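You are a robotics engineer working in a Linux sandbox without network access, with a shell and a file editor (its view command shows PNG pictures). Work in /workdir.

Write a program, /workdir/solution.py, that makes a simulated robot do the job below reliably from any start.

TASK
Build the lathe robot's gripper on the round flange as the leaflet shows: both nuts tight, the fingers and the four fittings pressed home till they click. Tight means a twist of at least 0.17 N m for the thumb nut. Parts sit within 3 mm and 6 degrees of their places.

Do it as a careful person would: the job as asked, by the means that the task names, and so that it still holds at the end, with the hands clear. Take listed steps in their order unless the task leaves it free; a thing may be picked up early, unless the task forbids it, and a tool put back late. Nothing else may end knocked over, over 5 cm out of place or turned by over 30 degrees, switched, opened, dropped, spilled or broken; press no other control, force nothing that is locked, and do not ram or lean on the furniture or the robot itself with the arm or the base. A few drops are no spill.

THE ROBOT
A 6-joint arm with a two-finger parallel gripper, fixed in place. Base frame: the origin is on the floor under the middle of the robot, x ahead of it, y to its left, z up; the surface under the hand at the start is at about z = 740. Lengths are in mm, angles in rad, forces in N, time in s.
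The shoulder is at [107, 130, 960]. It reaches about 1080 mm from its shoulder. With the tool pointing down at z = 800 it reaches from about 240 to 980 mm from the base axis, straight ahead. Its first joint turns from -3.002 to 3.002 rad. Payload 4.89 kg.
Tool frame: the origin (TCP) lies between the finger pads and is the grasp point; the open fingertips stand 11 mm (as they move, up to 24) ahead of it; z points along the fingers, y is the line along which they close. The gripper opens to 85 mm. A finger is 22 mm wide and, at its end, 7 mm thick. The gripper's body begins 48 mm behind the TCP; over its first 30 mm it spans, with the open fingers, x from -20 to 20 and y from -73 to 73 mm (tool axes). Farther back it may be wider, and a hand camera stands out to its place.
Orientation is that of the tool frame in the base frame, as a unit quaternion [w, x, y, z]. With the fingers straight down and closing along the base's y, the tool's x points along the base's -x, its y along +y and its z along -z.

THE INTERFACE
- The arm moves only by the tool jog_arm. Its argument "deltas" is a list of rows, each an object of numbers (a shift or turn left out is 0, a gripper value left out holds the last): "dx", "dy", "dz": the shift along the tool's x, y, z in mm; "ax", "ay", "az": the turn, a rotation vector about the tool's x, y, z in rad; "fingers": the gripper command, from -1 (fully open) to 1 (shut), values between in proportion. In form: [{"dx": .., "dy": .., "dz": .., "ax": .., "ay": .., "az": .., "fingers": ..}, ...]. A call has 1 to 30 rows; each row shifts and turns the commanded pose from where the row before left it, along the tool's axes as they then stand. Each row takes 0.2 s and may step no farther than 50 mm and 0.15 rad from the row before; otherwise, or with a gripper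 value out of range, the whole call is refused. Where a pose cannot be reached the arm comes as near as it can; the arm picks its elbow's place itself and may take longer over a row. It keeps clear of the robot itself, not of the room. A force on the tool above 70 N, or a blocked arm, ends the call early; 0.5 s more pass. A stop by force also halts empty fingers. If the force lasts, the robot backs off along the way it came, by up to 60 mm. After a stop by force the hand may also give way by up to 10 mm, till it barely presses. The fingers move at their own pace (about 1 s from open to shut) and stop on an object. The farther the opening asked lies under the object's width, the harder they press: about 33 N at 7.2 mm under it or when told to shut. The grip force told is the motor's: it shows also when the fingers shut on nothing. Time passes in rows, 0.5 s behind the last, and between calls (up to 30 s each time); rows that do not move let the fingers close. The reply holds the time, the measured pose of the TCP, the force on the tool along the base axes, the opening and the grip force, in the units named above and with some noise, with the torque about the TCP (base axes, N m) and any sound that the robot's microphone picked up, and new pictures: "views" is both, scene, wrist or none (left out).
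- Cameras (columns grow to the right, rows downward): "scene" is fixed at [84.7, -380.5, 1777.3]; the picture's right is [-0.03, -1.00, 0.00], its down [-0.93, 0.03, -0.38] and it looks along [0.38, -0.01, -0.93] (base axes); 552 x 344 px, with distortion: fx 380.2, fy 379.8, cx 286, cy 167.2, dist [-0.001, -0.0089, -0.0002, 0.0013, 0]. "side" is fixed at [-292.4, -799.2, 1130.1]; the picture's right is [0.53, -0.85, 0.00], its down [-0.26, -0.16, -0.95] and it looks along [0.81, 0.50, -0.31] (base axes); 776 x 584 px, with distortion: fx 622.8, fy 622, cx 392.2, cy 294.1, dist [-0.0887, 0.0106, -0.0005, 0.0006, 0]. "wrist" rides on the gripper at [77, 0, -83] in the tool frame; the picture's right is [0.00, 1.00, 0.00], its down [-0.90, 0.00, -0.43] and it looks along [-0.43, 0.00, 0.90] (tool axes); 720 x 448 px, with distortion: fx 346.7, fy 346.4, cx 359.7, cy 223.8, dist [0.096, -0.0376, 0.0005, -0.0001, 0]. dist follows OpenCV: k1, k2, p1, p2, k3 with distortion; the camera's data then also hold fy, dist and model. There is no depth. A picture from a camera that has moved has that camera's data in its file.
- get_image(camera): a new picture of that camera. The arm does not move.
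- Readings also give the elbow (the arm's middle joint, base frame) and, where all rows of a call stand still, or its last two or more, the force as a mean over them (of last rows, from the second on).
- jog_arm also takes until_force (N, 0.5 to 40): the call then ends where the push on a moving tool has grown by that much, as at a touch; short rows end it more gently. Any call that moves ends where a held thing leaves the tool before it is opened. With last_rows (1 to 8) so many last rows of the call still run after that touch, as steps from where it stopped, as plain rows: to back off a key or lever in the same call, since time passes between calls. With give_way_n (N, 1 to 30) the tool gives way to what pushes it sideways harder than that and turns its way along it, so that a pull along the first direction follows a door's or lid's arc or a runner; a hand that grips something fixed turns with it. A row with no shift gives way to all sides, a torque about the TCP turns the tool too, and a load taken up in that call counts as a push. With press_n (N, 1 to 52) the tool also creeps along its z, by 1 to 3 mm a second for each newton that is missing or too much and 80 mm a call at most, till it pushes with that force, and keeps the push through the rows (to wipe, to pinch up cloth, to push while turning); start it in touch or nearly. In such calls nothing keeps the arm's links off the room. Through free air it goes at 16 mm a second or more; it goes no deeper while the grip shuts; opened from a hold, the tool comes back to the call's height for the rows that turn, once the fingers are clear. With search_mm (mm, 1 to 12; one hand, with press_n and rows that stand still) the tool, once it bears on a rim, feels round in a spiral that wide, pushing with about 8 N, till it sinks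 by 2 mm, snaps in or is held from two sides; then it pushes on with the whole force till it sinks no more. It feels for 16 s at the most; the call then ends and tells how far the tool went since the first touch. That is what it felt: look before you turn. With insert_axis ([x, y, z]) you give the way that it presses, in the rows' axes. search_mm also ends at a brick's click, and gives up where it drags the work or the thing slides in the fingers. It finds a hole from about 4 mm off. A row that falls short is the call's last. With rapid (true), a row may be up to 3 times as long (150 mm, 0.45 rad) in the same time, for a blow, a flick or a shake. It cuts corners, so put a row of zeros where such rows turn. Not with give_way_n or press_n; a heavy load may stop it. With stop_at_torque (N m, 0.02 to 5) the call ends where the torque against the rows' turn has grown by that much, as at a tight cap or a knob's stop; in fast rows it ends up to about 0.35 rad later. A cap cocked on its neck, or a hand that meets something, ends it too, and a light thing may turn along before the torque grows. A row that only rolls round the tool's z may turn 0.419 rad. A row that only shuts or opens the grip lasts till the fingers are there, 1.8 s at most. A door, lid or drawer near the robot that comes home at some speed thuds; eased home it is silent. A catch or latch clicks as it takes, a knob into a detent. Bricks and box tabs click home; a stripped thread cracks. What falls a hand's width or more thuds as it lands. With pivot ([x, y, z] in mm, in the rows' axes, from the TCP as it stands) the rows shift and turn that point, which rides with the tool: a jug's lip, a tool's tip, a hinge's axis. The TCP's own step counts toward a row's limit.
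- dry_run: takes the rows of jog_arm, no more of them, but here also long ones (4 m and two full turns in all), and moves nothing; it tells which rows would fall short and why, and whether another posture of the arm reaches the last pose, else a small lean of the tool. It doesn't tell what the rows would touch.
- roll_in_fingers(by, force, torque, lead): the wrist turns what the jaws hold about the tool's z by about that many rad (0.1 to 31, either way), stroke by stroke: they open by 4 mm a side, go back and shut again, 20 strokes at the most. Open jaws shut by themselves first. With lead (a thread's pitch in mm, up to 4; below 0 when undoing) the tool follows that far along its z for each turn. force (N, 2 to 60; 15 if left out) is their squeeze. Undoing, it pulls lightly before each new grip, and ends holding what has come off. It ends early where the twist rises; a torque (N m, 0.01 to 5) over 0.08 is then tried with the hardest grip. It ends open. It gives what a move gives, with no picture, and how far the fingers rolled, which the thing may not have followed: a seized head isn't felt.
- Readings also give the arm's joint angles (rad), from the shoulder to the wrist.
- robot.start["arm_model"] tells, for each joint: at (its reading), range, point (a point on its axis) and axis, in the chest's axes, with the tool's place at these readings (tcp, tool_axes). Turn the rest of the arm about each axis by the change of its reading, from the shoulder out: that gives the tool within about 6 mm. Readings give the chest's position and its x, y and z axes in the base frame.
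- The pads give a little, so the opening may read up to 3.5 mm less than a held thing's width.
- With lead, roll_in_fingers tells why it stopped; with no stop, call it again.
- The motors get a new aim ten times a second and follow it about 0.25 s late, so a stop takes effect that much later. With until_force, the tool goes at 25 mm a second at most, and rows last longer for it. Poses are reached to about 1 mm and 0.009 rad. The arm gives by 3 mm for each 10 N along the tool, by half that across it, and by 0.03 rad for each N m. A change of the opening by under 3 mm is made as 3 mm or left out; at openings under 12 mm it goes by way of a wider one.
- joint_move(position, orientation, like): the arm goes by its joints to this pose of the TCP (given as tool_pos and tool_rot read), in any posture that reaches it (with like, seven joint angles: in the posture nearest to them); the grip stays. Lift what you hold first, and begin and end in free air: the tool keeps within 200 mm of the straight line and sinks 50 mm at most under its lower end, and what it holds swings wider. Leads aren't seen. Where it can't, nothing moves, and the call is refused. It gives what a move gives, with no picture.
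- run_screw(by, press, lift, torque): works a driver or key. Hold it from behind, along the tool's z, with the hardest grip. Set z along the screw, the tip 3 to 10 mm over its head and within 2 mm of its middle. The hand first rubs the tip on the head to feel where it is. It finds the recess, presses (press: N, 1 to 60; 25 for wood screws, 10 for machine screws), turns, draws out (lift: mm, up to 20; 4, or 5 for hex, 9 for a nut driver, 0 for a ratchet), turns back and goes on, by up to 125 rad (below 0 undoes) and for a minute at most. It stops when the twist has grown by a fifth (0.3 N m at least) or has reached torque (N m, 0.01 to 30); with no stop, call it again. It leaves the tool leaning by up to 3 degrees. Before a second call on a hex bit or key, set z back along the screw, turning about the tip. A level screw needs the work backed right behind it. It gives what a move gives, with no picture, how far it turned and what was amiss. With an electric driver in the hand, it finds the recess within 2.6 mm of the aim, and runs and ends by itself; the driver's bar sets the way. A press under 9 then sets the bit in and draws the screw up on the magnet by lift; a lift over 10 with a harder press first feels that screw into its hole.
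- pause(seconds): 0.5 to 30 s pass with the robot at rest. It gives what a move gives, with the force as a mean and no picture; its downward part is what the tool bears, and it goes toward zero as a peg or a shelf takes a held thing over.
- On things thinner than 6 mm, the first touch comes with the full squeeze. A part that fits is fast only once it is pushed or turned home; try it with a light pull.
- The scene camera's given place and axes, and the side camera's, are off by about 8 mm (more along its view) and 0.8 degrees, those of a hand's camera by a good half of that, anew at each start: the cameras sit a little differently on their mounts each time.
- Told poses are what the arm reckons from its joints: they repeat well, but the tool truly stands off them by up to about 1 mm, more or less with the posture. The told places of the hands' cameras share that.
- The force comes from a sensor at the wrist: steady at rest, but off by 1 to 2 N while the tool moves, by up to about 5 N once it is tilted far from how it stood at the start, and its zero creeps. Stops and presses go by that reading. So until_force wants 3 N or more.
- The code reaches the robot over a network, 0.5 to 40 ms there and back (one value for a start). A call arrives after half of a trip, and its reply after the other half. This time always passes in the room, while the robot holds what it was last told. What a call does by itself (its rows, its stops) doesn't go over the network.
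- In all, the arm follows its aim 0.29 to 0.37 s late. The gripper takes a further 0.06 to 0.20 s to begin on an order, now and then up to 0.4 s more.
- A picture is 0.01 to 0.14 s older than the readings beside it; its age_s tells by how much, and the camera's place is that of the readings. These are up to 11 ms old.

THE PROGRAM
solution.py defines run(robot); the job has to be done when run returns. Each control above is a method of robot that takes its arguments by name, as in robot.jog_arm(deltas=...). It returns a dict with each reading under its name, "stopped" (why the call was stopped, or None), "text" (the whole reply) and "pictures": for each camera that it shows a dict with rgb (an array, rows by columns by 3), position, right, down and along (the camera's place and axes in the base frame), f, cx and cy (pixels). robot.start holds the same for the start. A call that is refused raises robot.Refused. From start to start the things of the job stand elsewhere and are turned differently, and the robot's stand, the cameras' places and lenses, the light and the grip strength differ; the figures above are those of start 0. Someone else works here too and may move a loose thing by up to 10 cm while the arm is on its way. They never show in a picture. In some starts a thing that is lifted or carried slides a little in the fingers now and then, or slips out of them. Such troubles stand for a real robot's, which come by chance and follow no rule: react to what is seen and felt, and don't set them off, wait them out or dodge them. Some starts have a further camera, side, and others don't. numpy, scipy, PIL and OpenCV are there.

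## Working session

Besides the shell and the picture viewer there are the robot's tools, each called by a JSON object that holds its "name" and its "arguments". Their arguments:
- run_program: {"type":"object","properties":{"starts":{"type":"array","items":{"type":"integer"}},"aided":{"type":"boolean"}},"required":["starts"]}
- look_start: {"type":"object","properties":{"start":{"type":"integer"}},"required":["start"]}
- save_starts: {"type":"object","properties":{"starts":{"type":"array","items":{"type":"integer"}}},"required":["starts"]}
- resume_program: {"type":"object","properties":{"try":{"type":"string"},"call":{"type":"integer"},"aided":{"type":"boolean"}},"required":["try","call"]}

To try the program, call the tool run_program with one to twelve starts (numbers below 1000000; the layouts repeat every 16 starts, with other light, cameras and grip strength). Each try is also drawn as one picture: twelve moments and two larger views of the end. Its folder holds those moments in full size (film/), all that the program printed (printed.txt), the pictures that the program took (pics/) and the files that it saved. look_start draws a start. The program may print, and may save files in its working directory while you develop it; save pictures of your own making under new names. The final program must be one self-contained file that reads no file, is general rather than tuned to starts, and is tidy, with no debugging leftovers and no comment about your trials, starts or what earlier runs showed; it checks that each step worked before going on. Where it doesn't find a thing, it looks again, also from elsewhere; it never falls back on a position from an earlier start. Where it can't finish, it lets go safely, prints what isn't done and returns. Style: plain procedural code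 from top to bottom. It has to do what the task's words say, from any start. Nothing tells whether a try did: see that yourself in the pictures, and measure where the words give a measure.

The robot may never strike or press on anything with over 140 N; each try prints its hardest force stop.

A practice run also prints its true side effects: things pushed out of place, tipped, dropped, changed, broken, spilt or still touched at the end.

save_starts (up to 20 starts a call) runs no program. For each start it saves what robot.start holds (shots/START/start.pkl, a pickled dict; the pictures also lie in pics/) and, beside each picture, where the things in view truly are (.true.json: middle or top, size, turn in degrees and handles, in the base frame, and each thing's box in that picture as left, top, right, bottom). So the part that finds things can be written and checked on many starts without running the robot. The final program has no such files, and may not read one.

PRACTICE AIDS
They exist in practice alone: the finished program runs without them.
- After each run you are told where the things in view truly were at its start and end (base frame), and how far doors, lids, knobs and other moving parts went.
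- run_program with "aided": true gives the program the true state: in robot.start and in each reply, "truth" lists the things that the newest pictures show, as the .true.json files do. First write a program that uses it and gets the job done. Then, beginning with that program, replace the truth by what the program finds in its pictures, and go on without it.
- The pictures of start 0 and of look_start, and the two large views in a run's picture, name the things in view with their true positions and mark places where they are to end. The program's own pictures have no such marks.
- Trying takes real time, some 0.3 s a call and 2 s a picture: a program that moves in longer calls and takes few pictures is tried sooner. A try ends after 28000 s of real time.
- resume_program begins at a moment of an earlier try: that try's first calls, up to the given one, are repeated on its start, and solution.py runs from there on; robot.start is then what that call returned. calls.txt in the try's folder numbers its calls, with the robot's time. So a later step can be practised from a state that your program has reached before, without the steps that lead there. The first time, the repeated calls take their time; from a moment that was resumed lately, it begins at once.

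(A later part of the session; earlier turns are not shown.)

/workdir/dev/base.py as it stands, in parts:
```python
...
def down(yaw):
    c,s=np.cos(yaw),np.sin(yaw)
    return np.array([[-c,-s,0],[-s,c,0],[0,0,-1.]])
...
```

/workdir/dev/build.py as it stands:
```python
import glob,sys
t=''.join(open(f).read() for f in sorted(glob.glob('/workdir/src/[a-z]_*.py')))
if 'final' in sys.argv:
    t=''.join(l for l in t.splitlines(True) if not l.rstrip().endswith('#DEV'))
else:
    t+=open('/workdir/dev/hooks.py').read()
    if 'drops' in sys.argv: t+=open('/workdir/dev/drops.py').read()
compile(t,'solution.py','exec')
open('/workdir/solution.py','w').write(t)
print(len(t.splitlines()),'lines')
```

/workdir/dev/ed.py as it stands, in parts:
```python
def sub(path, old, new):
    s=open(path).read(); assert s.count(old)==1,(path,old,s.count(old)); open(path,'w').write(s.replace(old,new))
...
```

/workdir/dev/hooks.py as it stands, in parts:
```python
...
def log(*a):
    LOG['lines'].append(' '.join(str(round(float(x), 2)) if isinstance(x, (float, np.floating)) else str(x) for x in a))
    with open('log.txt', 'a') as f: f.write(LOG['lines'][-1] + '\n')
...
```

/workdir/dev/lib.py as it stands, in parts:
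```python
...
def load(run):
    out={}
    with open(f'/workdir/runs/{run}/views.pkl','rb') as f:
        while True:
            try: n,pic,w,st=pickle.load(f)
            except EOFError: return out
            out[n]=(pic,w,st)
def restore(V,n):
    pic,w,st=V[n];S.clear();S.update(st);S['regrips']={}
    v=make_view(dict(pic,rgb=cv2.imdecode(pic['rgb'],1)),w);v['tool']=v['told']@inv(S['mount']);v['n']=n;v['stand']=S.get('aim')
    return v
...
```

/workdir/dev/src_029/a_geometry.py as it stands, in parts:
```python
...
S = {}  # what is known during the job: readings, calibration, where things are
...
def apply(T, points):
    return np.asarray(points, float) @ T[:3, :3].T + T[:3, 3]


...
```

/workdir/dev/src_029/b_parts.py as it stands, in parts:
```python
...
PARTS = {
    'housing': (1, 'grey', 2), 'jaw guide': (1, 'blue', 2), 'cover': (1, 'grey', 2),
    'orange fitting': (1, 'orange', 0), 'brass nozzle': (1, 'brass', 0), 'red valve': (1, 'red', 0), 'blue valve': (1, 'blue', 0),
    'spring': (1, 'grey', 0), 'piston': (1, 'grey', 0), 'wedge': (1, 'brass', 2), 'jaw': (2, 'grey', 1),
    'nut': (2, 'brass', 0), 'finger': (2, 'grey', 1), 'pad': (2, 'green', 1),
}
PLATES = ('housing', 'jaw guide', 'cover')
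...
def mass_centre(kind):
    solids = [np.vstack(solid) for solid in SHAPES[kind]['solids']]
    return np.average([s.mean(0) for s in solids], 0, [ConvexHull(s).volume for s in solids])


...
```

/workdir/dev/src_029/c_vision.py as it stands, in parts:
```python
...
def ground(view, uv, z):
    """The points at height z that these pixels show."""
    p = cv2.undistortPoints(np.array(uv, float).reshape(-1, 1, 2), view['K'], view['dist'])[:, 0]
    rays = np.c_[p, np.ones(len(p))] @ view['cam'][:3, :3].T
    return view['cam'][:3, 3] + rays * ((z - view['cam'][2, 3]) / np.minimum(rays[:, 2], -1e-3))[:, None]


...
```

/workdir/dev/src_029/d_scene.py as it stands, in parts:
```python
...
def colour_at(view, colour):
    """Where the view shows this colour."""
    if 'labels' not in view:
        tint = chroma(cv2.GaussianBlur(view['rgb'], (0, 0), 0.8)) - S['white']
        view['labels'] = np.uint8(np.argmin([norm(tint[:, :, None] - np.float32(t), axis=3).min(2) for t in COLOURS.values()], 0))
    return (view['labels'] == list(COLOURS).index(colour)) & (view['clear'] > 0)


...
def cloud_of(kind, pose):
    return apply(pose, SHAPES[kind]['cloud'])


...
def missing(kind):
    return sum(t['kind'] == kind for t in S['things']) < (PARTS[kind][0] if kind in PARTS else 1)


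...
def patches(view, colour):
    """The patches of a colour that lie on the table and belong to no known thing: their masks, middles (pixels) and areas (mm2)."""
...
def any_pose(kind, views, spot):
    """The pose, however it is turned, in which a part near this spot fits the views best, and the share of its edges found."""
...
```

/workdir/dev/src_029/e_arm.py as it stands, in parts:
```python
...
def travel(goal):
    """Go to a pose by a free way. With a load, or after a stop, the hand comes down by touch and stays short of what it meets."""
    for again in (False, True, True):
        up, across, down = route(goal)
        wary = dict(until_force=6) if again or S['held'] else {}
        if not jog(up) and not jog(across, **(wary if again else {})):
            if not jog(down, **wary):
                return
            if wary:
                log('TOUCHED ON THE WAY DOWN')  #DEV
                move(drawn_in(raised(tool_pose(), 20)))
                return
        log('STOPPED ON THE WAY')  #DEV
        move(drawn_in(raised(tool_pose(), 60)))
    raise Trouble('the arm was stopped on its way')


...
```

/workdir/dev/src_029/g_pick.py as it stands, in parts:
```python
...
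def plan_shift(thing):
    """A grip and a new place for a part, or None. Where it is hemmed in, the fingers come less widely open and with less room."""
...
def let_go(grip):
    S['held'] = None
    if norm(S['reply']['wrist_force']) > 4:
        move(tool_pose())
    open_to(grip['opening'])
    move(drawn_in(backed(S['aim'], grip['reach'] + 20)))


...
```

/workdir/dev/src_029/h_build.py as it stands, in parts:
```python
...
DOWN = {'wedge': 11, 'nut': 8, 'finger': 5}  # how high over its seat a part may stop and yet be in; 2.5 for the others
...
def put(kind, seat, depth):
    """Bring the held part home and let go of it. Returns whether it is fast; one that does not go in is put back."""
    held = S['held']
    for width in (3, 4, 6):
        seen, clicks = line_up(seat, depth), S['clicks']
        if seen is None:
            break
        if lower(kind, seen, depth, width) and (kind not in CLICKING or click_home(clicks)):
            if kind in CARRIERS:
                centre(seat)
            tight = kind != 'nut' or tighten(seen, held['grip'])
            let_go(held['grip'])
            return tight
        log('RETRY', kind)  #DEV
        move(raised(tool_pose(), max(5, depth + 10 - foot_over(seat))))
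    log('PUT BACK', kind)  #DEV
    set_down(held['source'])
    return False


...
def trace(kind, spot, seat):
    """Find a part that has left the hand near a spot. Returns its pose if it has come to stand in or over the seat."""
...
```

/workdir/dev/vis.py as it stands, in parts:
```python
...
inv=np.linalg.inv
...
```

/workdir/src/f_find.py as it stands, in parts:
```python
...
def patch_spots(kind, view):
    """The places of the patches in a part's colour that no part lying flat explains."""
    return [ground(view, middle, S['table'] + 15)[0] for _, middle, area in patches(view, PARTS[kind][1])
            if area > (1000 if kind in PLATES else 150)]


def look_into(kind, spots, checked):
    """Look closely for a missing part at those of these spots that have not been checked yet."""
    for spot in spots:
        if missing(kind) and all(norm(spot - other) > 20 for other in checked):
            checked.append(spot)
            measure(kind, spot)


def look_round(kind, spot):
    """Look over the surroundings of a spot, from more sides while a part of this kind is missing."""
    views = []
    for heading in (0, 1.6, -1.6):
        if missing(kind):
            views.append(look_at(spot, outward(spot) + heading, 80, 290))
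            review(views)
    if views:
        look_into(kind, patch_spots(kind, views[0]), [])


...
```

View /workdir/dev/o.png

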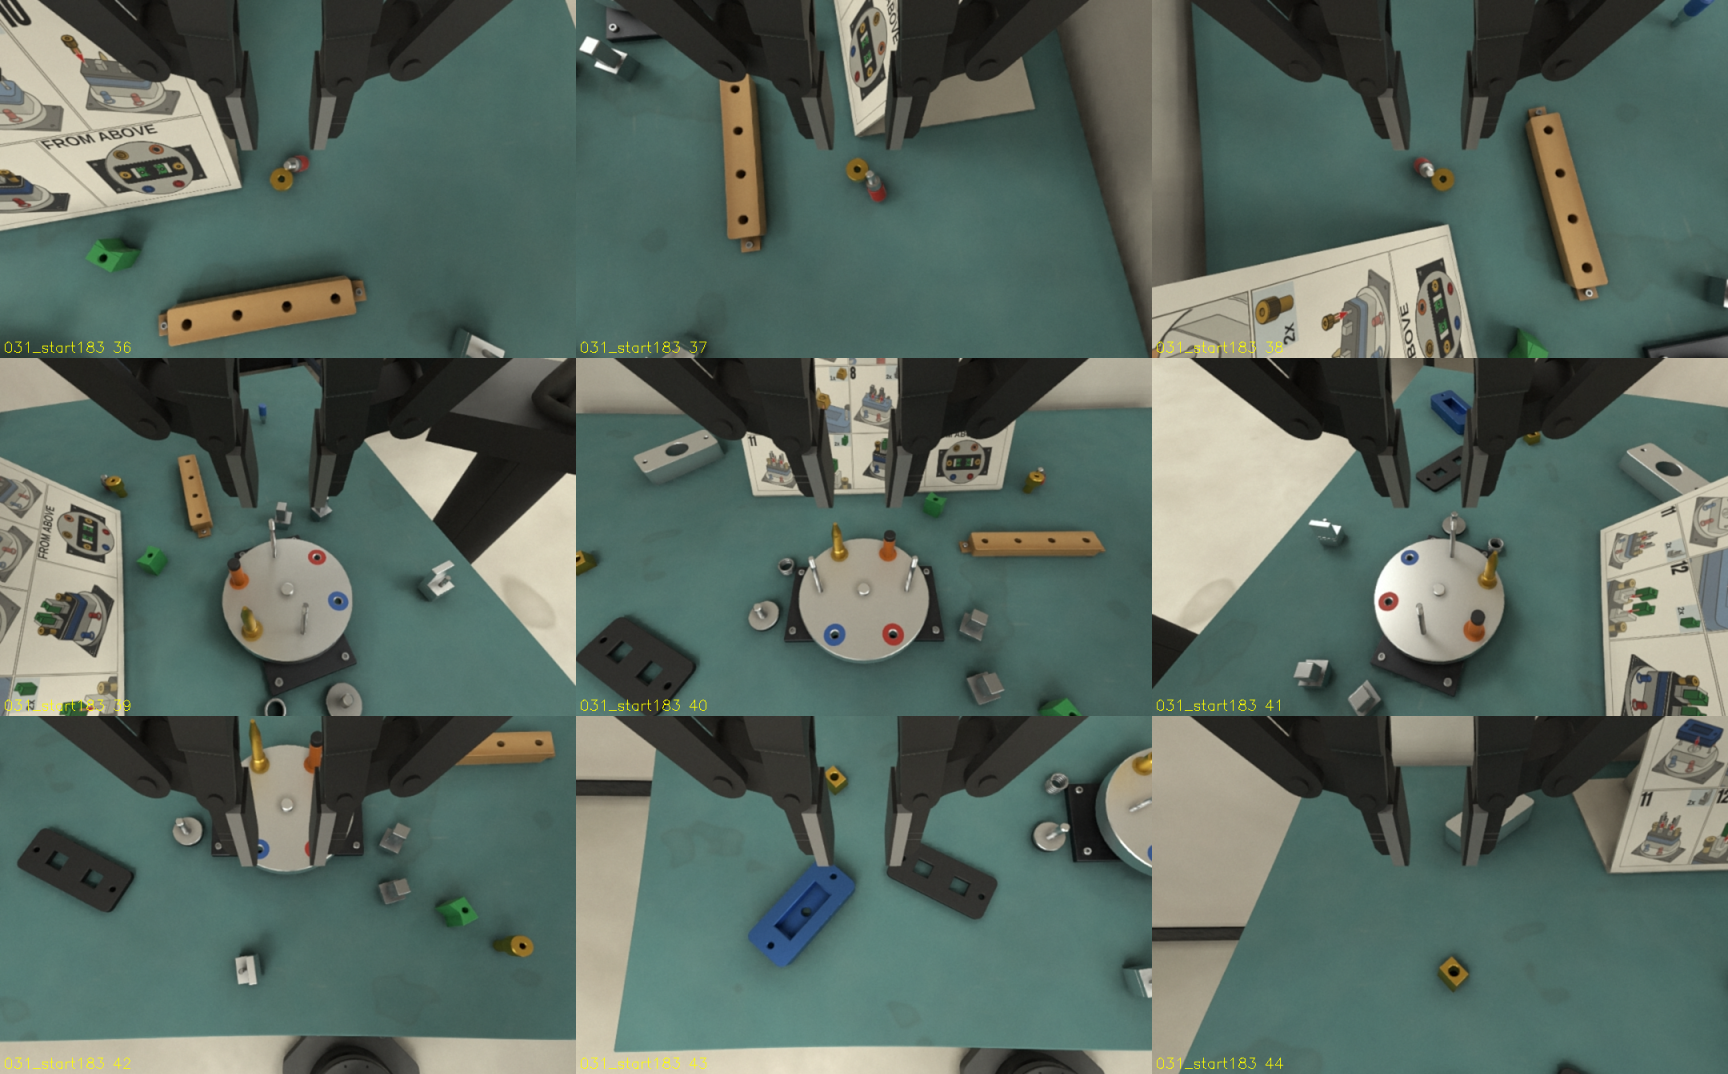

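```bash
cd /workdir/dev && cat lib.py && cat > t50.py <<'E'
from lib import *
V=load('031_start183')
for n in (36,37,38,45,46,47,48,85,86,87):
    v=restore(V,n)
    print(n,[(apply(inv(S['flange']),ground(v,m,S['table']+15)[0]).round(),round(a)) for _,m,a in patches(v,'red')], colour_at(v,'red').sum())
E
OMP_NUM_THREADS=1 python t50.py; grep -n "COLOURS" -A6 ../src/b_parts.py | head -20
```

```text
import pickle,glob,sys,json,os,time
exec(''.join(open(f).read() for f in sorted(glob.glob('/workdir/src/[a-z]_*.py'))))
np.set_printoptions(suppress=True,linewidth=200,precision=2)
def data(s):
    return pickle.load(open(f'/workdir/runs/00{6 if s<8 else 7}_start{s}/data.pkl','rb'))
def truth(s):
    out={}
    for f in glob.glob(f'/workdir/shots/{s}/pics/*.true.json'):
        j=json.load(open(f))
        for t in (j if isinstance(j,list) else j.get('things',j)):
            out[(t['name'],tuple(t.get('middle',t.get('top'))))]=t
    return list(out.values())
def grid(ims,cols,name):
    ims=list(ims)
    while len(ims)%cols: ims.append(ims[0]*0)
    cv2.imwrite(name,np.vstack([np.hstack(ims[i:i+cols]) for i in range(0,len(ims),cols)]))
def truth(s):
    out={}
    for f in glob.glob(f'/workdir/shots/{s}/pics/*.true.json'):
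        for t in json.load(open(f))['things']: out[(t['name'],tuple(t['centre']))]=t
    return list(out.values())
def overlay(model,views,pose,size=200,pad=12,text=None):
    out=[]
    for view in views:
        _,uv,n,_=seen_edges(model,view,inv(pose)@view['cam'])
        if len(uv)<5: continue
        c=(uv.min(0)+uv.max(0))/2; half=(uv.max(0)-uv.min(0)).max()/2+pad
        k=size/(2*half)
        M=np.array([[-k,0,size/2+k*c[0]],[0,-k,size/2+k*c[1]]])
        im=cv2.warpAffine(view['rgb'][:,:,::-1].astype(np.uint8),M,(size,size),flags=cv2.INTER_CUBIC)
        for p in uv@M[:,:2].T+M[:,2]: cv2.circle(im,(int(p[0]*16),int(p[1]*16)),10,(255,0,255),-1,cv2.LINE_AA,4)
        if text: cv2.putText(im,text,(2,12),0,0.4,(0,255,255),1)
        out.append(im)
    return out
def setup(s):
    d=data(s);F,C,M=pickle.load(open('/workdir/dev/cals.pkl','rb'))[s]
    S.clear();S.update(table=F[2,3]-36,correction=C,mount=M,flange=F)
    return [make_view(v[1],v[3]) for v in d['views']]
def setup(s):
    d=data(s);F,C,M=pickle.load(open('/workdir/dev/cals.pkl','rb'))[s]
    S.clear();S.update(table=F[2,3]-36,correction=C,mount=M,flange=F,things=[])
    V=[make_view(v[1],v[3]) for v in d['views']]
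    S['white']=np.mean([np.median(chroma(sample(v['rgb'],project(v,v['cam'],apply(F,circle(60,0)))[None]))[0],0) for v in V[:8]],0)
    return V
def load(run):
    out={}
    with open(f'/workdir/runs/{run}/views.pkl','rb') as f:
        while True:
            try: n,pic,w,st=pickle.load(f)
            except EOFError: return out
            out[n]=(pic,w,st)
def restore(V,n):
    pic,w,st=V[n];S.clear();S.update(st);S['regrips']={}
    v=make_view(dict(pic,rgb=cv2.imdecode(pic['rgb'],1)),w);v['tool']=v['told']@inv(S['mount']);v['n']=n;v['stand']=S.get('aim')
    return v
def log(*a): pass
def show(*a): pass
def bgr(v): return np.ascontiguousarray(v['picture']['rgb'][::-1,::-1,::-1])
def ranks(): return ''
36 [] 164
37 [(array([300., 216., -21.]), 112)] 193
38 [] 84
45 [] 65
46 [] 28
47 [] 185
48 [] 0
85 [(array([300., 216., -21.]), 170)] 572
86 [] 0
87 [] 652
47:COLOURS = {'table': [(-0.33, 0.03)], 'grey': [(0, 0)], 'brass': [(0.28, -1.1), (-0.1, -0.65)], 'green': [(-0.93, -0.77)],
48-           'blue': [(-0.6, 0.66)], 'red': [(1.17, 0.03)], 'wood': [(0.28, -0.42)], 'orange': [(0.6, -0.87)]}
49-
50-FLANGE_HEIGHT, FLANGE_RADIUS = 36.0, 78.0
51-RINGS = shape([], [circle(24, 0, x, y, n=32) for x, y in PORTS.values()])
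52-
53-
```

```bash
cd /workdir && python - <<'E'
exec(open('dev/ed.py').read())
sub('src/f_find.py', """    return [ground(view, middle, S['table'] + 15)[0] for _, middle, area in patches(view, PARTS[kind][1])
            if area > (1000 if kind in PLATES else 150)]
""", """    least = 1000 if kind in PLATES else 150 if PARTS[kind][1] == 'grey' else 60
    return [ground(view, middle, S['table'] + 15)[0] for _, middle, area in patches(view, PARTS[kind][1]) if area > least]
""")
sub('src/f_find.py', """    if views:
        look_into(kind, patch_spots(kind, views[0]), [])
""", """    if missing(kind):
        look_into(kind, sorted((s for view in views for s in patch_spots(kind, view)), key=lambda s: norm(s - spot))[:6], [])
""")
E
cd dev; cat > t51.py <<'E'
from lib import *
V=load('031_start183')
vs=[restore(V,n) for n in (37,38,36)]
spot=apply(S['flange'],[300,216,-21])
t=time.time();pose,found=any_pose('red valve',vs,spot);print(time.time()-t,found,(inv(S['flange'])@pose).round(2), cloud_of('red valve',pose)[:,2].min()-S['table'])
thing=dict(kind='red valve',pose=pose,stray=True,mark=found);S['things'].append(thing)
p=plan_shift(thing);print(p and (p[0]['width'],p[0]['opening']))
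E
OMP_NUM_THREADS=1 python t51.py; cd ..; for s in 185 190; do grep -v "^thing\|^    \|^photo" runs/031_start$s/log.txt | tail -12 | cut -c1-120; done
```

```text
1.597296953201294 0.4658918698356702 [[  0.21   0.92   0.32 283.37]
 [  0.95  -0.27   0.15 210.22]
 [  0.23   0.28  -0.93   2.42]
 [  0.     0.     0.     1.  ]] -0.6531325008479598
(np.float64(15.95372119464071), np.float64(24.95372119464071))
  # first blue valve 62 [383.78 -37.58 -36.  ] 134.9 found 0.57 ['blue v/1.0/0:0.57 blue v/0.0/-86:0.22 blue v/-1.0/-179
  # last blue valve 63 [383.84 -37.27 -36.  ] 135.1 found 0.58 1.0
  # hand blue valve 64 [383.53 -37.55  -5.41] 135.0 found 0.67 [-0.   0.   0.1] -0.0
DROP blue valve over
SLIPPED blue valve [-32.24 -52.83  26.1 ] [383.84 -37.27 -36.  ]
  # any blue valve 83 [149.28  83.48  -1.23] -45.0 found 0.27 -1.0
  # any blue valve 86 [192.07 104.47 -29.64] 129.8 found 0.21 0.8
  # any blue valve 89 [263.87  84.33 -19.74] 135.0 found 0.2 0.96
  # any blue valve 92 [266.26  99.67 -33.15] 135.6 found 0.19 0.96
  # any blue valve 95 [336.37  90.56 -34.61] 119.8 found 0.27 0.6
TROUBLE the blue valve was not found 
END 664.2 real 597 rss 324
  # first pad 247 [ 303.17 -209.3   -36.  ] 86.9 found 0.61 ['pad/1.0/-74:0.59 pad/0.0/105:0.26 pad/0.0/-164:0.25', 'pad
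  # last pad 248 [ 303.01 -209.61  -36.  ] 86.5 found 0.61 1.0
  # hand pad 249 [ 302.95 -209.57   -4.74] 86.3 found 0.46 [-0.  -0.3 -0.7] 0.0
DROP pad over
SLIPPED pad [-17.26   0.33 143.8 ] [ 303.01 -209.61  -36.  ]
  # any pad 268 [156.17  86.51 -27.11] -159.2 found 0.41 0.03
  # any pad 271 [207.56  87.27 -22.77] -96.2 found 0.32 -0.0
  # any pad 274 [250.88 100.56   7.72] -90.4 found 0.3 0.0
  # any pad 277 [278.94  87.18 -27.72] -169.3 found 0.29 0.3
  # any pad 280 [304.48  81.97 -25.86] 94.1 found 0.29 0.25
TROUBLE the pad was not found 
END 2062.6 real 1740 rss 424
```

```bash
cd /workdir && python dev/build.py final && python dev/lint.py; grep -n "DEV\|log(\|show(\|print(" solution.py; rm -rf dev/src_032; cp -r src dev/src_032; sed -n 1,130p solution.py
```

```text
1880 lines
resting_faces shadows {'centre'}
334:    t = np.log(rgb + 6)
738:    old, new = (np.log(cv2.GaussianBlur(rgb, (0, 0), 0.8) + 15) for rgb in (aligned, after['rgb']))
1874:        print('The gripper is built.')
1876:        print('Not done: %s. Still to fit: %s.' % (trouble, ', '.join(step[0] for step in STEPS[len(built()):])))
1880:        print('The hand could not be taken clear: %s.' % trouble)
"""Build the air gripper on the round flange, in the leaflet's order.

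Lengths are in mm, angles in rad. Poses are 4 x 4 matrices in the base frame. A part's own frame lies in the middle of
its foot, with z up and x pointing outward along the line of the studs. The flange's frame lies in the middle of its top.
"""
import cv2
import numpy as np
from numpy.linalg import inv, norm
from scipy.ndimage import gaussian_filter
from scipy.optimize import least_squares
from scipy.spatial import ConvexHull, KDTree
from scipy.spatial.transform import Rotation

UP = np.array([0.0, 0.0, 1.0])
S = {}  # what is known during the job: readings, calibration, where things are


class Trouble(Exception):
    """A step did not work."""


class Slipped(Exception):
    """The held part has left the fingers."""


# ---------------------------------------------------------------- geometry

def turn(vector):
    return Rotation.from_rotvec(vector).as_matrix()


def turn_of(rotation):
    return Rotation.from_matrix(rotation).as_rotvec()


def frame(position, rotation=np.eye(3)):
    T = np.eye(4)
    T[:3, :3], T[:3, 3] = rotation, position
    return T


def upright(x, y, z, yaw=0.0):
    return frame([x, y, z], turn([0, 0, yaw]))


def raised(T, height):
    return frame(UP * height) @ T


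def backed(T, distance):
    return T @ frame([0, 0, -distance])


def nudge(step):
    """A small change of pose: three shifts, and three turns given as arcs at a radius of 50 mm."""
    return frame(step[:3], turn(np.asarray(step[3:]) / 50))


def apply(T, points):
    return np.asarray(points, float) @ T[:3, :3].T + T[:3, 3]


def yaw_of(T):
    return np.arctan2(T[1, 0], T[0, 0])


def wrap(angle):
    return (angle + np.pi) % (2 * np.pi) - np.pi


def pointing_down(heading):
    """The tool's axes with the fingers down and the hand camera looking toward the heading."""
    c, s = np.cos(heading), np.sin(heading)
    return np.array([[-c, -s, 0], [-s, c, 0], [0, 0, -1.0]])


def swing(a, b):
    """The shortest turn, as a rotation vector, from one direction to another."""
    axis = np.cross(a, b) + [0, 1e-9, 0]
    return axis * np.arctan2(norm(axis), a @ b) / max(norm(axis), 1e-12)


# ---------------------------------------------------------------- shapes

def circle(d, z, x=0.0, y=0.0, n=24):
    a = (np.arange(n) + 0.5) * 2 * np.pi / n
    r = d / 2 * (1 + np.pi ** 2 / (3 * n * n))
    return np.c_[x + r * np.cos(a), y + r * np.sin(a), np.full(n, float(z))]


def oblong(x0, x1, width, z):
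    return np.array([[x0, -width / 2, z], [x1, -width / 2, z], [x1, width / 2, z], [x0, width / 2, z]], float)


def rounded(length, width, r, z):
    corners = []
    for k, (sx, sy) in enumerate(((1, 1), (-1, 1), (-1, -1), (1, -1))):
        a = np.linspace(0, np.pi / 2, 5) + k * np.pi / 2
        corners.append(np.c_[sx * (length / 2 - r) + r * np.cos(a), sy * (width / 2 - r) + r * np.sin(a), np.full(5, z)])
    return np.vstack(corners)


def rod(d, z0, z1, x=0.0, top=None, n=24):
    return circle(d, z0, x, n=n), circle(top or d, z1, x, n=n)


def block(x0, x1, width, z0, z1):
    return oblong(x0, x1, width, z0), oblong(x0, x1, width, z1)


def prism(corners, z0, z1):
    return tuple(np.c_[np.array(corners, float), np.full(len(corners), z)] for z in (z0, z1))


def shape(solids, marks=(), step=1.2):
    """A thing made of convex solids (each a lower and an upper outline) and of outlines marked on its top faces.

    Each row of its edges holds a point, the edge's direction, the normals of the two faces that meet there,
    whether the edge is sharp, and the length that the point stands for.
    """
    lines, hulls = [], []
    for low, high in solids:
        side = np.cross(np.roll(low, -1, 0) - low, high - low)
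        side /= norm(side, axis=1)[:, None]
        hulls.append((np.vstack([side, UP, -UP]), np.r_[(side * low).sum(1), high[0, 2], -low[0, 2]]))
        for i in range(len(low)):
            lines += [(high[i - 1], high[i], side[i - 1], UP, True), (low[i - 1], low[i], side[i - 1], -UP, True),
                      (low[i], high[i], side[i - 1], side[i], side[i - 1] @ side[i] < 0.8)]
    for ring in marks:
        lines += [(ring[i - 1], ring[i], UP, UP, True) for i in range(len(ring))]
```

{"name": "run_program", "arguments": {"starts": [200,201,202,203,204,205,206,207]}}

```text
start 200: the program ran to its end; ended at 1295 s after 639 calls; force stops 0; side effects: none; picture: runs/032_start200/film.png
truly, at the start (base frame, mm): coil spring middle [937.0, -191.0, 747.0], turned 32.0 degrees; cylinder housing middle [645.0, -63.0, 755.0], turned -27.0 degrees; piston middle [859.0, -254.0, 758.0], turned -146.0 degrees; jaw guide middle [464.0, -235.0, 752.0], turned 93.0 degrees; brass wedge middle [778.0, -36.0, 748.0], turned 22.0 degrees; cover plate middle [807.0, -170.0, 744.0], turned -136.0 degrees; sliding jaw middle [351.0, -419.0, 761.0], turned 69.0 degrees; grip pad middle [393.0, -689.0, 756.0], turned -118.0 degrees; sliding jaw middle [681.0, -372.0, 761.0], turned -174.0 degrees; grip pad middle [275.0, -476.0, 756.0], turned 162.0 degrees; gripper finger middle [409.0, -437.0, 764.0], turned 42.0 degrees; thumb nut middle [508.0, -624.0, 756.0], turned 29.0 degrees; gripper finger middle [456.0, -470.0, 764.0], turned 89.0 degrees; thumb nut middle [366.0, -622.0, 756.0], turned 42.0 degrees; red air valve middle [731.0, -274.0, 760.0], turned 20.0 degrees; brass nozzle middle [500.0, -525.0, 784.0], turned -135.0 degrees
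truly, at the end (base frame, mm): coil spring middle [593.0, -311.0, 783.0], turned 46.0 degrees; cylinder housing middle [594.0, -311.0, 791.0], turned 45.0 degrees; piston middle [594.0, -311.0, 808.0], turned -160.0 degrees; jaw guide middle [594.0, -311.0, 818.0], turned -135.0 degrees; brass wedge middle [594.0, -311.0, 820.0], turned 45.0 degrees; cover plate middle [595.0, -311.0, 834.0], turned -135.0 degrees; sliding jaw middle [578.0, -326.0, 833.0], turned -135.0 degrees; grip pad middle [605.0, -299.0, 874.0], turned 45.0 degrees; sliding jaw middle [608.0, -296.0, 833.0], turned 45.0 degrees; grip pad middle [581.0, -323.0, 874.0], turned -134.0 degrees; gripper finger middle [610.0, -295.0, 862.0], turned 45.0 degrees; thumb nut middle [557.0, -348.0, 854.0], turned -61.0 degrees; gripper finger middle [577.0, -328.0, 862.0], turned -135.0 degrees; thumb nut middle [631.0, -274.0, 854.0], turned 127.0 degrees; red air valve middle [535.0, -297.0, 783.0], turned 7.0 degrees; brass nozzle middle [653.0, -325.0, 802.0], turned -121.0 degrees
The gripper is built.

start 201: the program ran to its end; ended at 1270 s after 620 calls; force stops 0; side effects: none; picture: runs/032_start201/film.png
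truly, at the start (base frame, mm): coil spring middle [526.0, -291.0, 747.0], turned 168.0 degrees; cylinder housing middle [562.0, -108.0, 755.0], turned 131.0 degrees; piston middle [862.0, -308.0, 758.0], turned 120.0 degrees; jaw guide middle [646.0, -305.0, 752.0], turned -165.0 degrees; brass wedge middle [627.0, -16.0, 748.0], turned -21.0 degrees; cover plate middle [729.0, -131.0, 744.0], turned -30.0 degrees; sliding jaw middle [363.0, -251.0, 761.0], turned -108.0 degrees; grip pad middle [248.0, -509.0, 756.0], turned -99.0 degrees; sliding jaw middle [94.0, -686.0, 761.0], turned -166.0 degrees; grip pad middle [306.0, -521.0, 756.0], turned 63.0 degrees; gripper finger middle [236.0, -413.0, 764.0], turned -44.0 degrees; thumb nut middle [333.0, -407.0, 756.0], turned -32.0 degrees; gripper finger middle [171.0, -722.0, 764.0], turned 22.0 degrees; thumb nut middle [192.0, -456.0, 756.0], turned -160.0 degrees; red air valve middle [386.0, -504.0, 760.0], turned -29.0 degrees; brass nozzle middle [359.0, -596.0, 784.0], turned -135.0 degrees
truly, at the end (base frame, mm): coil spring middle [453.0, -381.0, 783.0], turned 63.0 degrees; cylinder housing middle [453.0, -382.0, 791.0], turned 45.0 degrees; piston middle [453.0, -382.0, 808.0], turned 45.0 degrees; jaw guide middle [453.0, -382.0, 818.0], turned 45.0 degrees; brass wedge middle [453.0, -382.0, 820.0], turned -134.0 degrees; cover plate middle [452.0, -382.0, 834.0], turned -135.0 degrees; sliding jaw middle [438.0, -397.0, 833.0], turned -135.0 degrees; grip pad middle [465.0, -369.0, 874.0], turned 48.0 degrees; sliding jaw middle [468.0, -366.0, 833.0], turned 45.0 degrees; grip pad middle [441.0, -394.0, 874.0], turned -135.0 degrees; gripper finger middle [436.0, -398.0, 862.0], turned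 -135.0 degrees; thumb nut middle [416.0, -418.0, 854.0], turned -138.0 degrees; gripper finger middle [469.0, -365.0, 862.0], turned 45.0 degrees; thumb nut middle [489.0, -345.0, 854.0], turned 138.0 degrees; red air valve middle [393.0, -368.0, 783.0], turned -14.0 degrees; brass nozzle middle [512.0, -396.0, 802.0], turned -120.0 degrees
The gripper is built.

start 202: the program ran to its end; ended at 1292 s after 648 calls; force stops 0; side effects: none; picture: runs/032_start202/film.png
truly, at the start (base frame, mm): coil spring middle [686.0, 14.0, 747.0], turned -11.0 degrees; cylinder housing middle [619.0, -120.0, 755.0], turned 54.0 degrees; piston middle [789.0, 62.0, 758.0], turned 94.0 degrees; jaw guide middle [735.0, -198.0, 752.0], turned -151.0 degrees; brass wedge middle [893.0, -174.0, 748.0], turned 115.0 degrees; cover plate middle [824.0, -271.0, 744.0], turned -124.0 degrees; sliding jaw middle [537.0, -592.0, 761.0], turned 157.0 degrees; grip pad middle [435.0, -247.0, 756.0], turned 111.0 degrees; sliding jaw middle [761.0, -354.0, 761.0], turned -160.0 degrees; grip pad middle [607.0, -446.0, 756.0], turned -72.0 degrees; gripper finger middle [683.0, -434.0, 764.0], turned 5.0 degrees; thumb nut middle [274.0, -445.0, 756.0], turned -48.0 degrees; gripper finger middle [422.0, -633.0, 764.0], turned 126.0 degrees; thumb nut middle [559.0, -422.0, 756.0], turned 50.0 degrees; red air valve middle [476.0, -416.0, 760.0], turned -35.0 degrees; brass nozzle middle [500.0, -525.0, 784.0], turned -135.0 degrees
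truly, at the end (base frame, mm): coil spring middle [594.0, -311.0, 783.0], turned 5.0 degrees; cylinder housing middle [594.0, -311.0, 791.0], turned 45.0 degrees; piston middle [594.0, -311.0, 808.0], turned 48.0 degrees; jaw guide middle [594.0, -311.0, 818.0], turned -135.0 degrees; brass wedge middle [593.0, -311.0, 820.0], turned -135.0 degrees; cover plate middle [594.0, -310.0, 834.0], turned -135.0 degrees; sliding jaw middle [609.0, -295.0, 833.0], turned 45.0 degrees; grip pad middle [606.0, -298.0, 874.0], turned 45.0 degrees; sliding jaw middle [579.0, -326.0, 833.0], turned -135.0 degrees; grip pad middle [582.0, -323.0, 874.0], turned -135.0 degrees; gripper finger middle [578.0, -328.0, 862.0], turned -135.0 degrees; thumb nut middle [631.0, -274.0, 854.0], turned 38.0 degrees; gripper finger middle [610.0, -294.0, 862.0], turned 45.0 degrees; thumb nut middle [557.0, -348.0, 854.0], turned 170.0 degrees; red air valve middle [535.0, -297.0, 783.0], turned -18.0 degrees; brass nozzle middle [653.0, -325.0, 802.0], turned -120.0 degrees
The gripper is built.

start 203: the program ran to its end; ended at 1466 s after 738 calls; force stops 0; side effects: none; picture: runs/032_start203/film.png
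truly, at the start (base frame, mm): coil spring middle [707.0, -15.0, 747.0], turned 139.0 degrees; cylinder housing middle [587.0, -115.0, 755.0], turned 153.0 degrees; piston middle [811.0, -40.0, 758.0], turned -74.0 degrees; jaw guide middle [773.0, -236.0, 752.0], turned 6.0 degrees; brass wedge middle [470.0, -282.0, 748.0], turned -14.0 degrees; cover plate middle [958.0, -87.0, 744.0], turned 118.0 degrees; sliding jaw middle [331.0, -553.0, 761.0], turned -94.0 degrees; grip pad middle [368.0, -372.0, 756.0], turned 19.0 degrees; sliding jaw middle [236.0, -445.0, 761.0], turned -18.0 degrees; grip pad middle [211.0, -577.0, 756.0], turned -146.0 degrees; gripper finger middle [504.0, -452.0, 764.0], turned 137.0 degrees; thumb nut middle [555.0, -441.0, 756.0], turned -136.0 degrees; gripper finger middle [408.0, -539.0, 764.0], turned 171.0 degrees; thumb nut middle [617.0, -431.0, 756.0], turned -21.0 degrees; red air valve middle [534.0, -233.0, 760.0], turned -175.0 degrees; brass nozzle middle [465.0, -560.0, 784.0], turned -135.0 degrees
truly, at the end (base frame, mm): coil spring middle [559.0, -346.0, 783.0], turned 154.0 degrees; cylinder housing middle [559.0, -347.0, 791.0], turned 45.0 degrees; piston middle [559.0, -347.0, 808.0], turned -105.0 degrees; jaw guide middle [559.0, -346.0, 818.0], turned -135.0 degrees; brass wedge middle [559.0, -346.0, 820.0], turned -135.0 degrees; cover plate middle [559.0, -347.0, 834.0], turned 45.0 degrees; sliding jaw middle [544.0, -362.0, 833.0], turned -135.0 degrees; grip pad middle [547.0, -359.0, 874.0], turned -135.0 degrees; sliding jaw middle [574.0, -331.0, 833.0], turned 45.0 degrees; grip pad middle [570.0, -334.0, 874.0], turned 45.0 degrees; gripper finger middle [575.0, -330.0, 862.0], turned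 45.0 degrees; thumb nut middle [596.0, -309.0, 854.0], turned 17.0 degrees; gripper finger middle [543.0, -363.0, 862.0], turned -135.0 degrees; thumb nut middle [522.0, -383.0, 854.0], turned 71.0 degrees; red air valve middle [499.0, -332.0, 783.0], turned -171.0 degrees; brass nozzle middle [618.0, -360.0, 802.0], turned -120.0 degrees
The gripper is built.

start 204: the program ran to its end; ended at 1267 s after 653 calls; force stops 0; side effects: none; picture: runs/032_start204/film.png
truly, at the start (base frame, mm): coil spring middle [920.0, -428.0, 747.0], turned -122.0 degrees; cylinder housing middle [591.0, -229.0, 755.0], turned 91.0 degrees; piston middle [877.0, -169.0, 758.0], turned -110.0 degrees; jaw guide middle [780.0, -275.0, 752.0], turned -109.0 degrees; brass wedge middle [912.0, -278.0, 748.0], turned -56.0 degrees; cover plate middle [848.0, -392.0, 744.0], turned -146.0 degrees; sliding jaw middle [347.0, -442.0, 761.0], turned 70.0 degrees; grip pad middle [737.0, -540.0, 756.0], turned 129.0 degrees; sliding jaw middle [425.0, -458.0, 761.0], turned 99.0 degrees; grip pad middle [459.0, -418.0, 756.0], turned -35.0 degrees; gripper finger middle [344.0, -711.0, 764.0], turned -74.0 degrees; thumb nut middle [541.0, -321.0, 756.0], turned 140.0 degrees; gripper finger middle [618.0, -663.0, 764.0], turned -57.0 degrees; thumb nut middle [540.0, -742.0, 756.0], turned -8.0 degrees; red air valve middle [293.0, -505.0, 760.0], turned -107.0 degrees; brass nozzle middle [536.0, -631.0, 784.0], turned -135.0 degrees
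truly, at the end (base frame, mm): coil spring middle [630.0, -417.0, 783.0], turned -94.0 degrees; cylinder housing middle [629.0, -417.0, 791.0], turned 44.0 degrees; piston middle [630.0, -417.0, 808.0], turned -140.0 degrees; jaw guide middle [629.0, -417.0, 818.0], turned -135.0 degrees; brass wedge middle [630.0, -416.0, 820.0], turned -135.0 degrees; cover plate middle [630.0, -416.0, 834.0], turned 45.0 degrees; sliding jaw middle [644.0, -401.0, 833.0], turned 45.0 degrees; grip pad middle [641.0, -404.0, 874.0], turned 45.0 degrees; sliding jaw middle [614.0, -432.0, 833.0], turned -135.0 degrees; grip pad middle [617.0, -429.0, 874.0], turned -135.0 degrees; gripper finger middle [646.0, -400.0, 862.0], turned 45.0 degrees; thumb nut middle [593.0, -454.0, 854.0], turned 35.0 degrees; gripper finger middle [613.0, -433.0, 862.0], turned -135.0 degrees; thumb nut middle [666.0, -380.0, 854.0], turned 51.0 degrees; red air valve middle [570.0, -403.0, 783.0], turned -78.0 degrees; brass nozzle middle [689.0, -431.0, 802.0], turned -120.0 degrees
The gripper is built.

start 205: the program ran to its end; ended at 1372 s after 699 calls; force stops 0; side effects: none; picture: runs/032_start205/film.png
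truly, at the start (base frame, mm): coil spring middle [859.0, -124.0, 747.0], turned 84.0 degrees; cylinder housing middle [598.0, -136.0, 755.0], turned -167.0 degrees; piston middle [533.0, -263.0, 758.0], turned -95.0 degrees; jaw guide middle [677.0, -420.0, 752.0], turned -136.0 degrees; brass wedge middle [757.0, 7.0, 748.0], turned 41.0 degrees; cover plate middle [804.0, -220.0, 744.0], turned -35.0 degrees; sliding jaw middle [410.0, -428.0, 761.0], turned 142.0 degrees; grip pad middle [262.0, -540.0, 756.0], turned 44.0 degrees; sliding jaw middle [498.0, -662.0, 761.0], turned 179.0 degrees; grip pad middle [362.0, -328.0, 756.0], turned 154.0 degrees; gripper finger middle [252.0, -476.0, 764.0], turned -172.0 degrees; thumb nut middle [409.0, -541.0, 756.0], turned 125.0 degrees; gripper finger middle [436.0, -204.0, 764.0], turned -177.0 degrees; thumb nut middle [301.0, -445.0, 756.0], turned -99.0 degrees; red air valve middle [209.0, -507.0, 760.0], turned -122.0 degrees; brass nozzle middle [465.0, -560.0, 784.0], turned -135.0 degrees
truly, at the end (base frame, mm): coil spring middle [559.0, -346.0, 783.0], turned 99.0 degrees; cylinder housing middle [559.0, -347.0, 791.0], turned 45.0 degrees; piston middle [559.0, -346.0, 808.0], turned 118.0 degrees; jaw guide middle [559.0, -346.0, 818.0], turned 45.0 degrees; brass wedge middle [559.0, -346.0, 820.0], turned -135.0 degrees; cover plate middle [559.0, -346.0, 834.0], turned -135.0 degrees; sliding jaw middle [574.0, -331.0, 833.0], turned 45.0 degrees; grip pad middle [571.0, -334.0, 874.0], turned 45.0 degrees; sliding jaw middle [543.0, -361.0, 833.0], turned -135.0 degrees; grip pad middle [546.0, -358.0, 874.0], turned -135.0 degrees; gripper finger middle [575.0, -330.0, 862.0], turned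 45.0 degrees; thumb nut middle [522.0, -383.0, 854.0], turned 46.0 degrees; gripper finger middle [542.0, -363.0, 862.0], turned -135.0 degrees; thumb nut middle [596.0, -309.0, 854.0], turned -22.0 degrees; red air valve middle [499.0, -332.0, 783.0], turned -78.0 degrees; brass nozzle middle [618.0, -360.0, 802.0], turned -120.0 degrees
The gripper is built.

start 206: the program ran to its end; ended at 1348 s after 661 calls; force stops 0; side effects: none; picture: runs/032_start206/film.png
truly, at the start (base frame, mm): coil spring middle [731.0, 5.0, 747.0], turned 180.0 degrees; cylinder housing middle [457.0, -238.0, 755.0], turned -168.0 degrees; piston middle [552.0, -166.0, 758.0], turned 118.0 degrees; jaw guide middle [663.0, -142.0, 752.0], turned -67.0 degrees; brass wedge middle [797.0, -308.0, 748.0], turned -59.0 degrees; cover plate middle [904.0, -303.0, 744.0], turned 140.0 degrees; sliding jaw middle [523.0, -113.0, 761.0], turned -116.0 degrees; grip pad middle [363.0, -385.0, 756.0], turned -75.0 degrees; sliding jaw middle [463.0, -425.0, 761.0], turned -35.0 degrees; grip pad middle [196.0, -413.0, 756.0], turned -48.0 degrees; gripper finger middle [308.0, -539.0, 764.0], turned -46.0 degrees; thumb nut middle [161.0, -445.0, 756.0], turned -170.0 degrees; gripper finger middle [253.0, -461.0, 764.0], turned -171.0 degrees; thumb nut middle [476.0, -722.0, 756.0], turned -128.0 degrees; red air valve middle [737.0, -297.0, 760.0], turned 83.0 degrees; brass nozzle middle [465.0, -560.0, 784.0], turned -135.0 degrees
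truly, at the end (base frame, mm): coil spring middle [559.0, -346.0, 783.0], turned -164.0 degrees; cylinder housing middle [559.0, -346.0, 791.0], turned 45.0 degrees; piston middle [559.0, -347.0, 808.0], turned 104.0 degrees; jaw guide middle [558.0, -347.0, 818.0], turned -135.0 degrees; brass wedge middle [558.0, -347.0, 820.0], turned -135.0 degrees; cover plate middle [558.0, -346.0, 834.0], turned 45.0 degrees; sliding jaw middle [543.0, -362.0, 833.0], turned -135.0 degrees; grip pad middle [546.0, -359.0, 874.0], turned -136.0 degrees; sliding jaw middle [573.0, -332.0, 833.0], turned 45.0 degrees; grip pad middle [570.0, -335.0, 874.0], turned 45.0 degrees; gripper finger middle [542.0, -363.0, 862.0], turned -135.0 degrees; thumb nut middle [522.0, -383.0, 854.0], turned 148.0 degrees; gripper finger middle [574.0, -331.0, 862.0], turned 45.0 degrees; thumb nut middle [596.0, -309.0, 854.0], turned -151.0 degrees; red air valve middle [499.0, -332.0, 783.0], turned 69.0 degrees; brass nozzle middle [618.0, -360.0, 802.0], turned -120.0 degrees
The gripper is built.

start 207: the program ran to its end; ended at 1368 s after 706 calls; force stops 0; side effects: none; picture: runs/032_start207/film.png
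truly, at the start (base frame, mm): coil spring middle [951.0, -253.0, 747.0], turned 57.0 degrees; cylinder housing middle [532.0, -269.0, 755.0], turned -38.0 degrees; piston middle [692.0, -107.0, 758.0], turned 162.0 degrees; jaw guide middle [667.0, -234.0, 752.0], turned -109.0 degrees; brass wedge middle [803.0, -360.0, 748.0], turned 15.0 degrees; cover plate middle [718.0, -439.0, 744.0], turned 49.0 degrees; sliding jaw middle [485.0, -347.0, 761.0], turned -7.0 degrees; grip pad middle [587.0, -600.0, 756.0], turned -135.0 degrees; sliding jaw middle [520.0, -816.0, 761.0], turned 109.0 degrees; grip pad middle [258.0, -580.0, 756.0], turned -110.0 degrees; gripper finger middle [432.0, -549.0, 764.0], turned 28.0 degrees; thumb nut middle [493.0, -585.0, 756.0], turned 86.0 degrees; gripper finger middle [484.0, -437.0, 764.0], turned -39.0 degrees; thumb nut middle [610.0, -552.0, 756.0], turned -7.0 degrees; red air valve middle [302.0, -489.0, 760.0], turned 148.0 degrees; brass nozzle middle [501.0, -666.0, 784.0], turned -135.0 degrees
truly, at the end (base frame, mm): coil spring middle [594.0, -452.0, 783.0], turned -20.0 degrees; cylinder housing middle [594.0, -452.0, 791.0], turned -135.0 degrees; piston middle [594.0, -452.0, 808.0], turned 131.0 degrees; jaw guide middle [594.0, -452.0, 818.0], turned -135.0 degrees; brass wedge middle [594.0, -451.0, 820.0], turned -135.0 degrees; cover plate middle [594.0, -452.0, 834.0], turned -135.0 degrees; sliding jaw middle [579.0, -467.0, 833.0], turned -135.0 degrees; grip pad middle [582.0, -464.0, 874.0], turned -136.0 degrees; sliding jaw middle [609.0, -436.0, 833.0], turned 45.0 degrees; grip pad middle [606.0, -439.0, 874.0], turned 45.0 degrees; gripper finger middle [610.0, -435.0, 862.0], turned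 45.0 degrees; thumb nut middle [631.0, -416.0, 854.0], turned 7.0 degrees; gripper finger middle [577.0, -469.0, 862.0], turned -135.0 degrees; thumb nut middle [557.0, -489.0, 854.0], turned 96.0 degrees; red air valve middle [535.0, -438.0, 783.0], turned 162.0 degrees; brass nozzle middle [654.0, -466.0, 802.0], turned -120.0 degrees
The gripper is built.
```

```bash
cd /workdir; sed -n '60,66p' runs/032_start203/calls.txt | cut -c1-260; for d in runs/032_start*; do echo $d snap $(grep -c snap $d/calls.txt) torque $(grep -c "rose to the torque" $d/calls.txt) left $(grep -c "left the tool" $d/calls.txt) thud $(grep -c thud $d/calls.txt); done; ls runs/032_start203
```

```text
60 92.4 s jog_arm
61 96.1 s jog_arm
62 96.1 s get_image
63 97.8 s jog_arm
64 98.7 s jog_arm
65 99.5 s jog_arm
66 100.4 s jog_arm
runs/032_start200 snap 0 torque 0 left 0 thud 0
runs/032_start201 snap 0 torque 0 left 0 thud 0
runs/032_start202 snap 0 torque 0 left 0 thud 0
runs/032_start203 snap 0 torque 0 left 0 thud 0
runs/032_start204 snap 0 torque 0 left 0 thud 0
runs/032_start205 snap 0 torque 0 left 0 thud 0
runs/032_start206 snap 0 torque 0 left 0 thud 0
runs/032_start207 snap 0 torque 0 left 0 thud 0
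calls.txt
film
film.png
pics
printed.txt
solution.py
```

View /workdir/runs/032_start203/film.png

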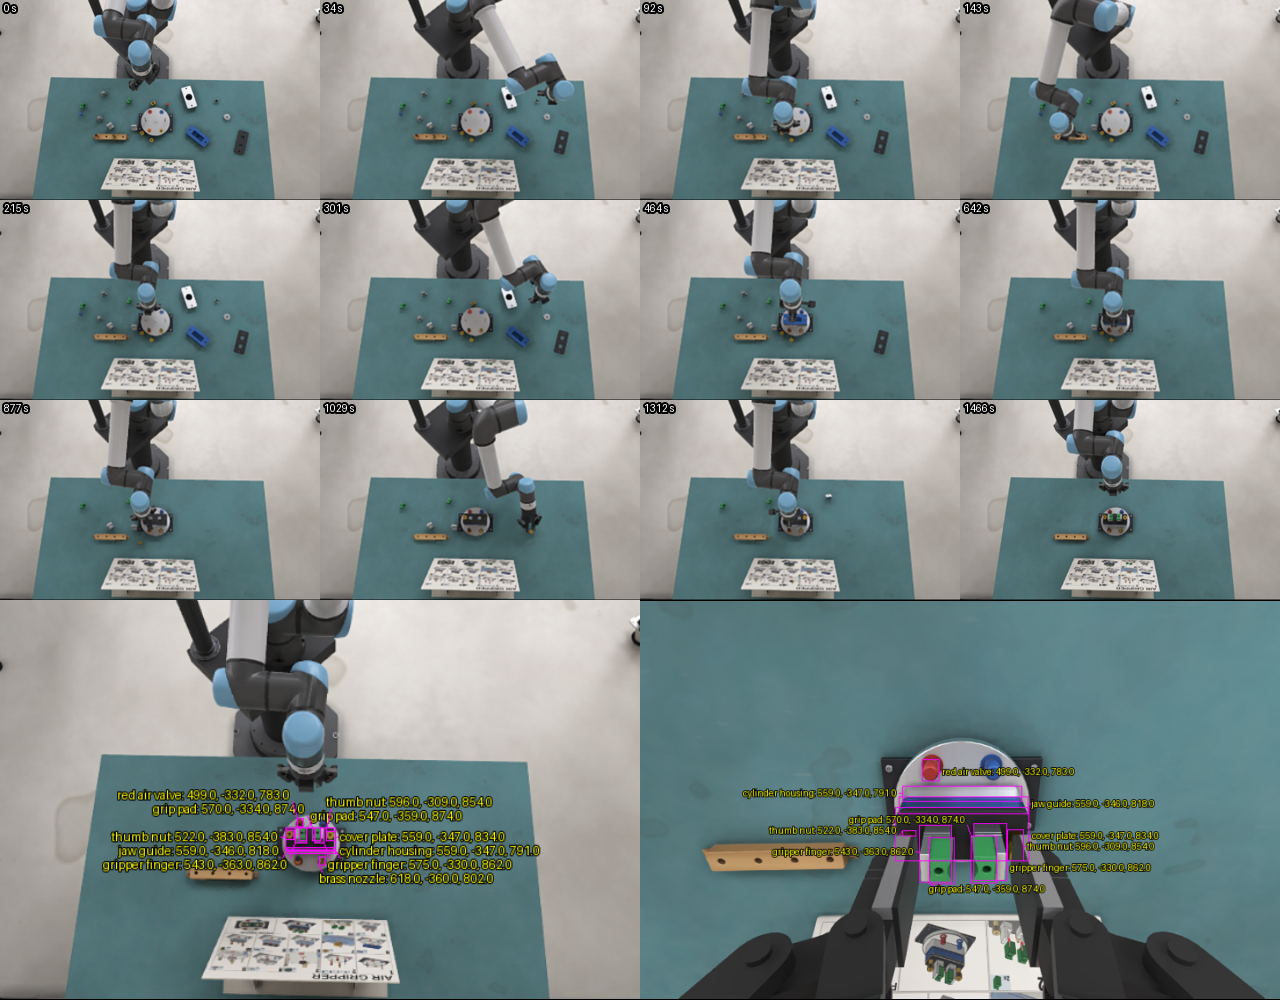

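```bash
cd /workdir && grep -n "centre" src/b_parts.py src/a_geometry.py && python - <<'E'
exec(open('dev/ed.py').read())
sub('src/h_build.py', """            let_go(held['grip'])
            pose, fastened = trace(""", """            print('The %s slipped from the fingers and is looked for.' % held['kind'])
            let_go(held['grip'])
            pose, fastened = trace(""")
sub('src/h_build.py', """    log('PUT BACK', kind)  #DEV
""", """    log('PUT BACK', kind)  #DEV
    print('The %s could not go in as it was held, and is taken anew.' % kind)
""")
sub('src/e_arm.py', """                log('TOUCHED ON THE WAY DOWN')  #DEV
""", """                log('TOUCHED ON THE WAY DOWN')  #DEV
                print('The hand touched something on its way down.')
""")
sub('src/e_arm.py', """        log('STOPPED ON THE WAY')  #DEV
""", """        log('STOPPED ON THE WAY')  #DEV
        print('The arm was stopped, and looks for another way.')
""")
E
sed -n '/^def resting_faces/,/^def resting(/p' src/*.py
```

```text
src/b_parts.py:54:def mass_centre(kind):
src/b_parts.py:61:    centre, planes = mass_centre(kind), ConvexHull(np.vstack(sum(SHAPES[kind]['solids'], ()))).equations
src/b_parts.py:63:    heights = -planes[:, :3] @ centre - planes[:, 3]
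src/b_parts.py:64:    under = centre + planes[:, :3] * heights[:, None]
def resting_faces(kind):
    """The planes on which a part can come to rest, as rows of outward normal and offset; its foot comes first."""
    centre, planes = mass_centre(kind), ConvexHull(np.vstack(sum(SHAPES[kind]['solids'], ()))).equations
    planes = planes[np.unique(planes.round(2) + 0.0, axis=0, return_index=True)[1]]
    heights = -planes[:, :3] @ centre - planes[:, 3]
    under = centre + planes[:, :3] * heights[:, None]
    tallest = 70 if kind in ('housing', 'jaw guide') else 2 * heights.min() + 5
    steady = ((under @ planes[:, :3].T + planes[:, 3]).max(1) < 0.15) & (heights < tallest)
    planes = planes[steady | (planes[:, 2] < -0.999)]
    return planes[planes[:, 2].argsort()]


def resting(kind, plane):
```

```bash
cd /workdir && python - <<'E'
exec(open('dev/ed.py').read())
sub('src/h_build.py', "The %s could not go in as it was held, and is taken anew.", "The %s is not in yet; it is put back and taken anew.")
sub('src/b_parts.py', "    centre, planes = mass_centre(kind)", "    weight, planes = mass_centre(kind)")
sub('src/b_parts.py', "@ centre - planes", "@ weight - planes")
sub('src/b_parts.py', "under = centre + planes", "under = weight + planes")
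E
python dev/build.py final && python dev/lint.py; diff solution.py runs/032_start200/solution.py; rm -rf dev/src_033; cp -r src dev/src_033
```

```text
1884 lines
227c227
<     weight, planes = mass_centre(kind), ConvexHull(np.vstack(sum(SHAPES[kind]['solids'], ()))).equations
---
>     centre, planes = mass_centre(kind), ConvexHull(np.vstack(sum(SHAPES[kind]['solids'], ()))).equations
229,230c229,230
<     heights = -planes[:, :3] @ weight - planes[:, 3]
<     under = weight + planes[:, :3] * heights[:, None]
---
>     heights = -planes[:, :3] @ centre - planes[:, 3]
>     under = centre + planes[:, :3] * heights[:, None]
982d981
<                 print('The hand touched something on its way down.')
985d983
<         print('The arm was stopped, and looks for another way.')
1760d1757
<     print('The %s is not in yet; it is put back and taken anew.' % kind)
1821d1817
<             print('The %s slipped from the fingers and is looked for.' % held['kind'])
```

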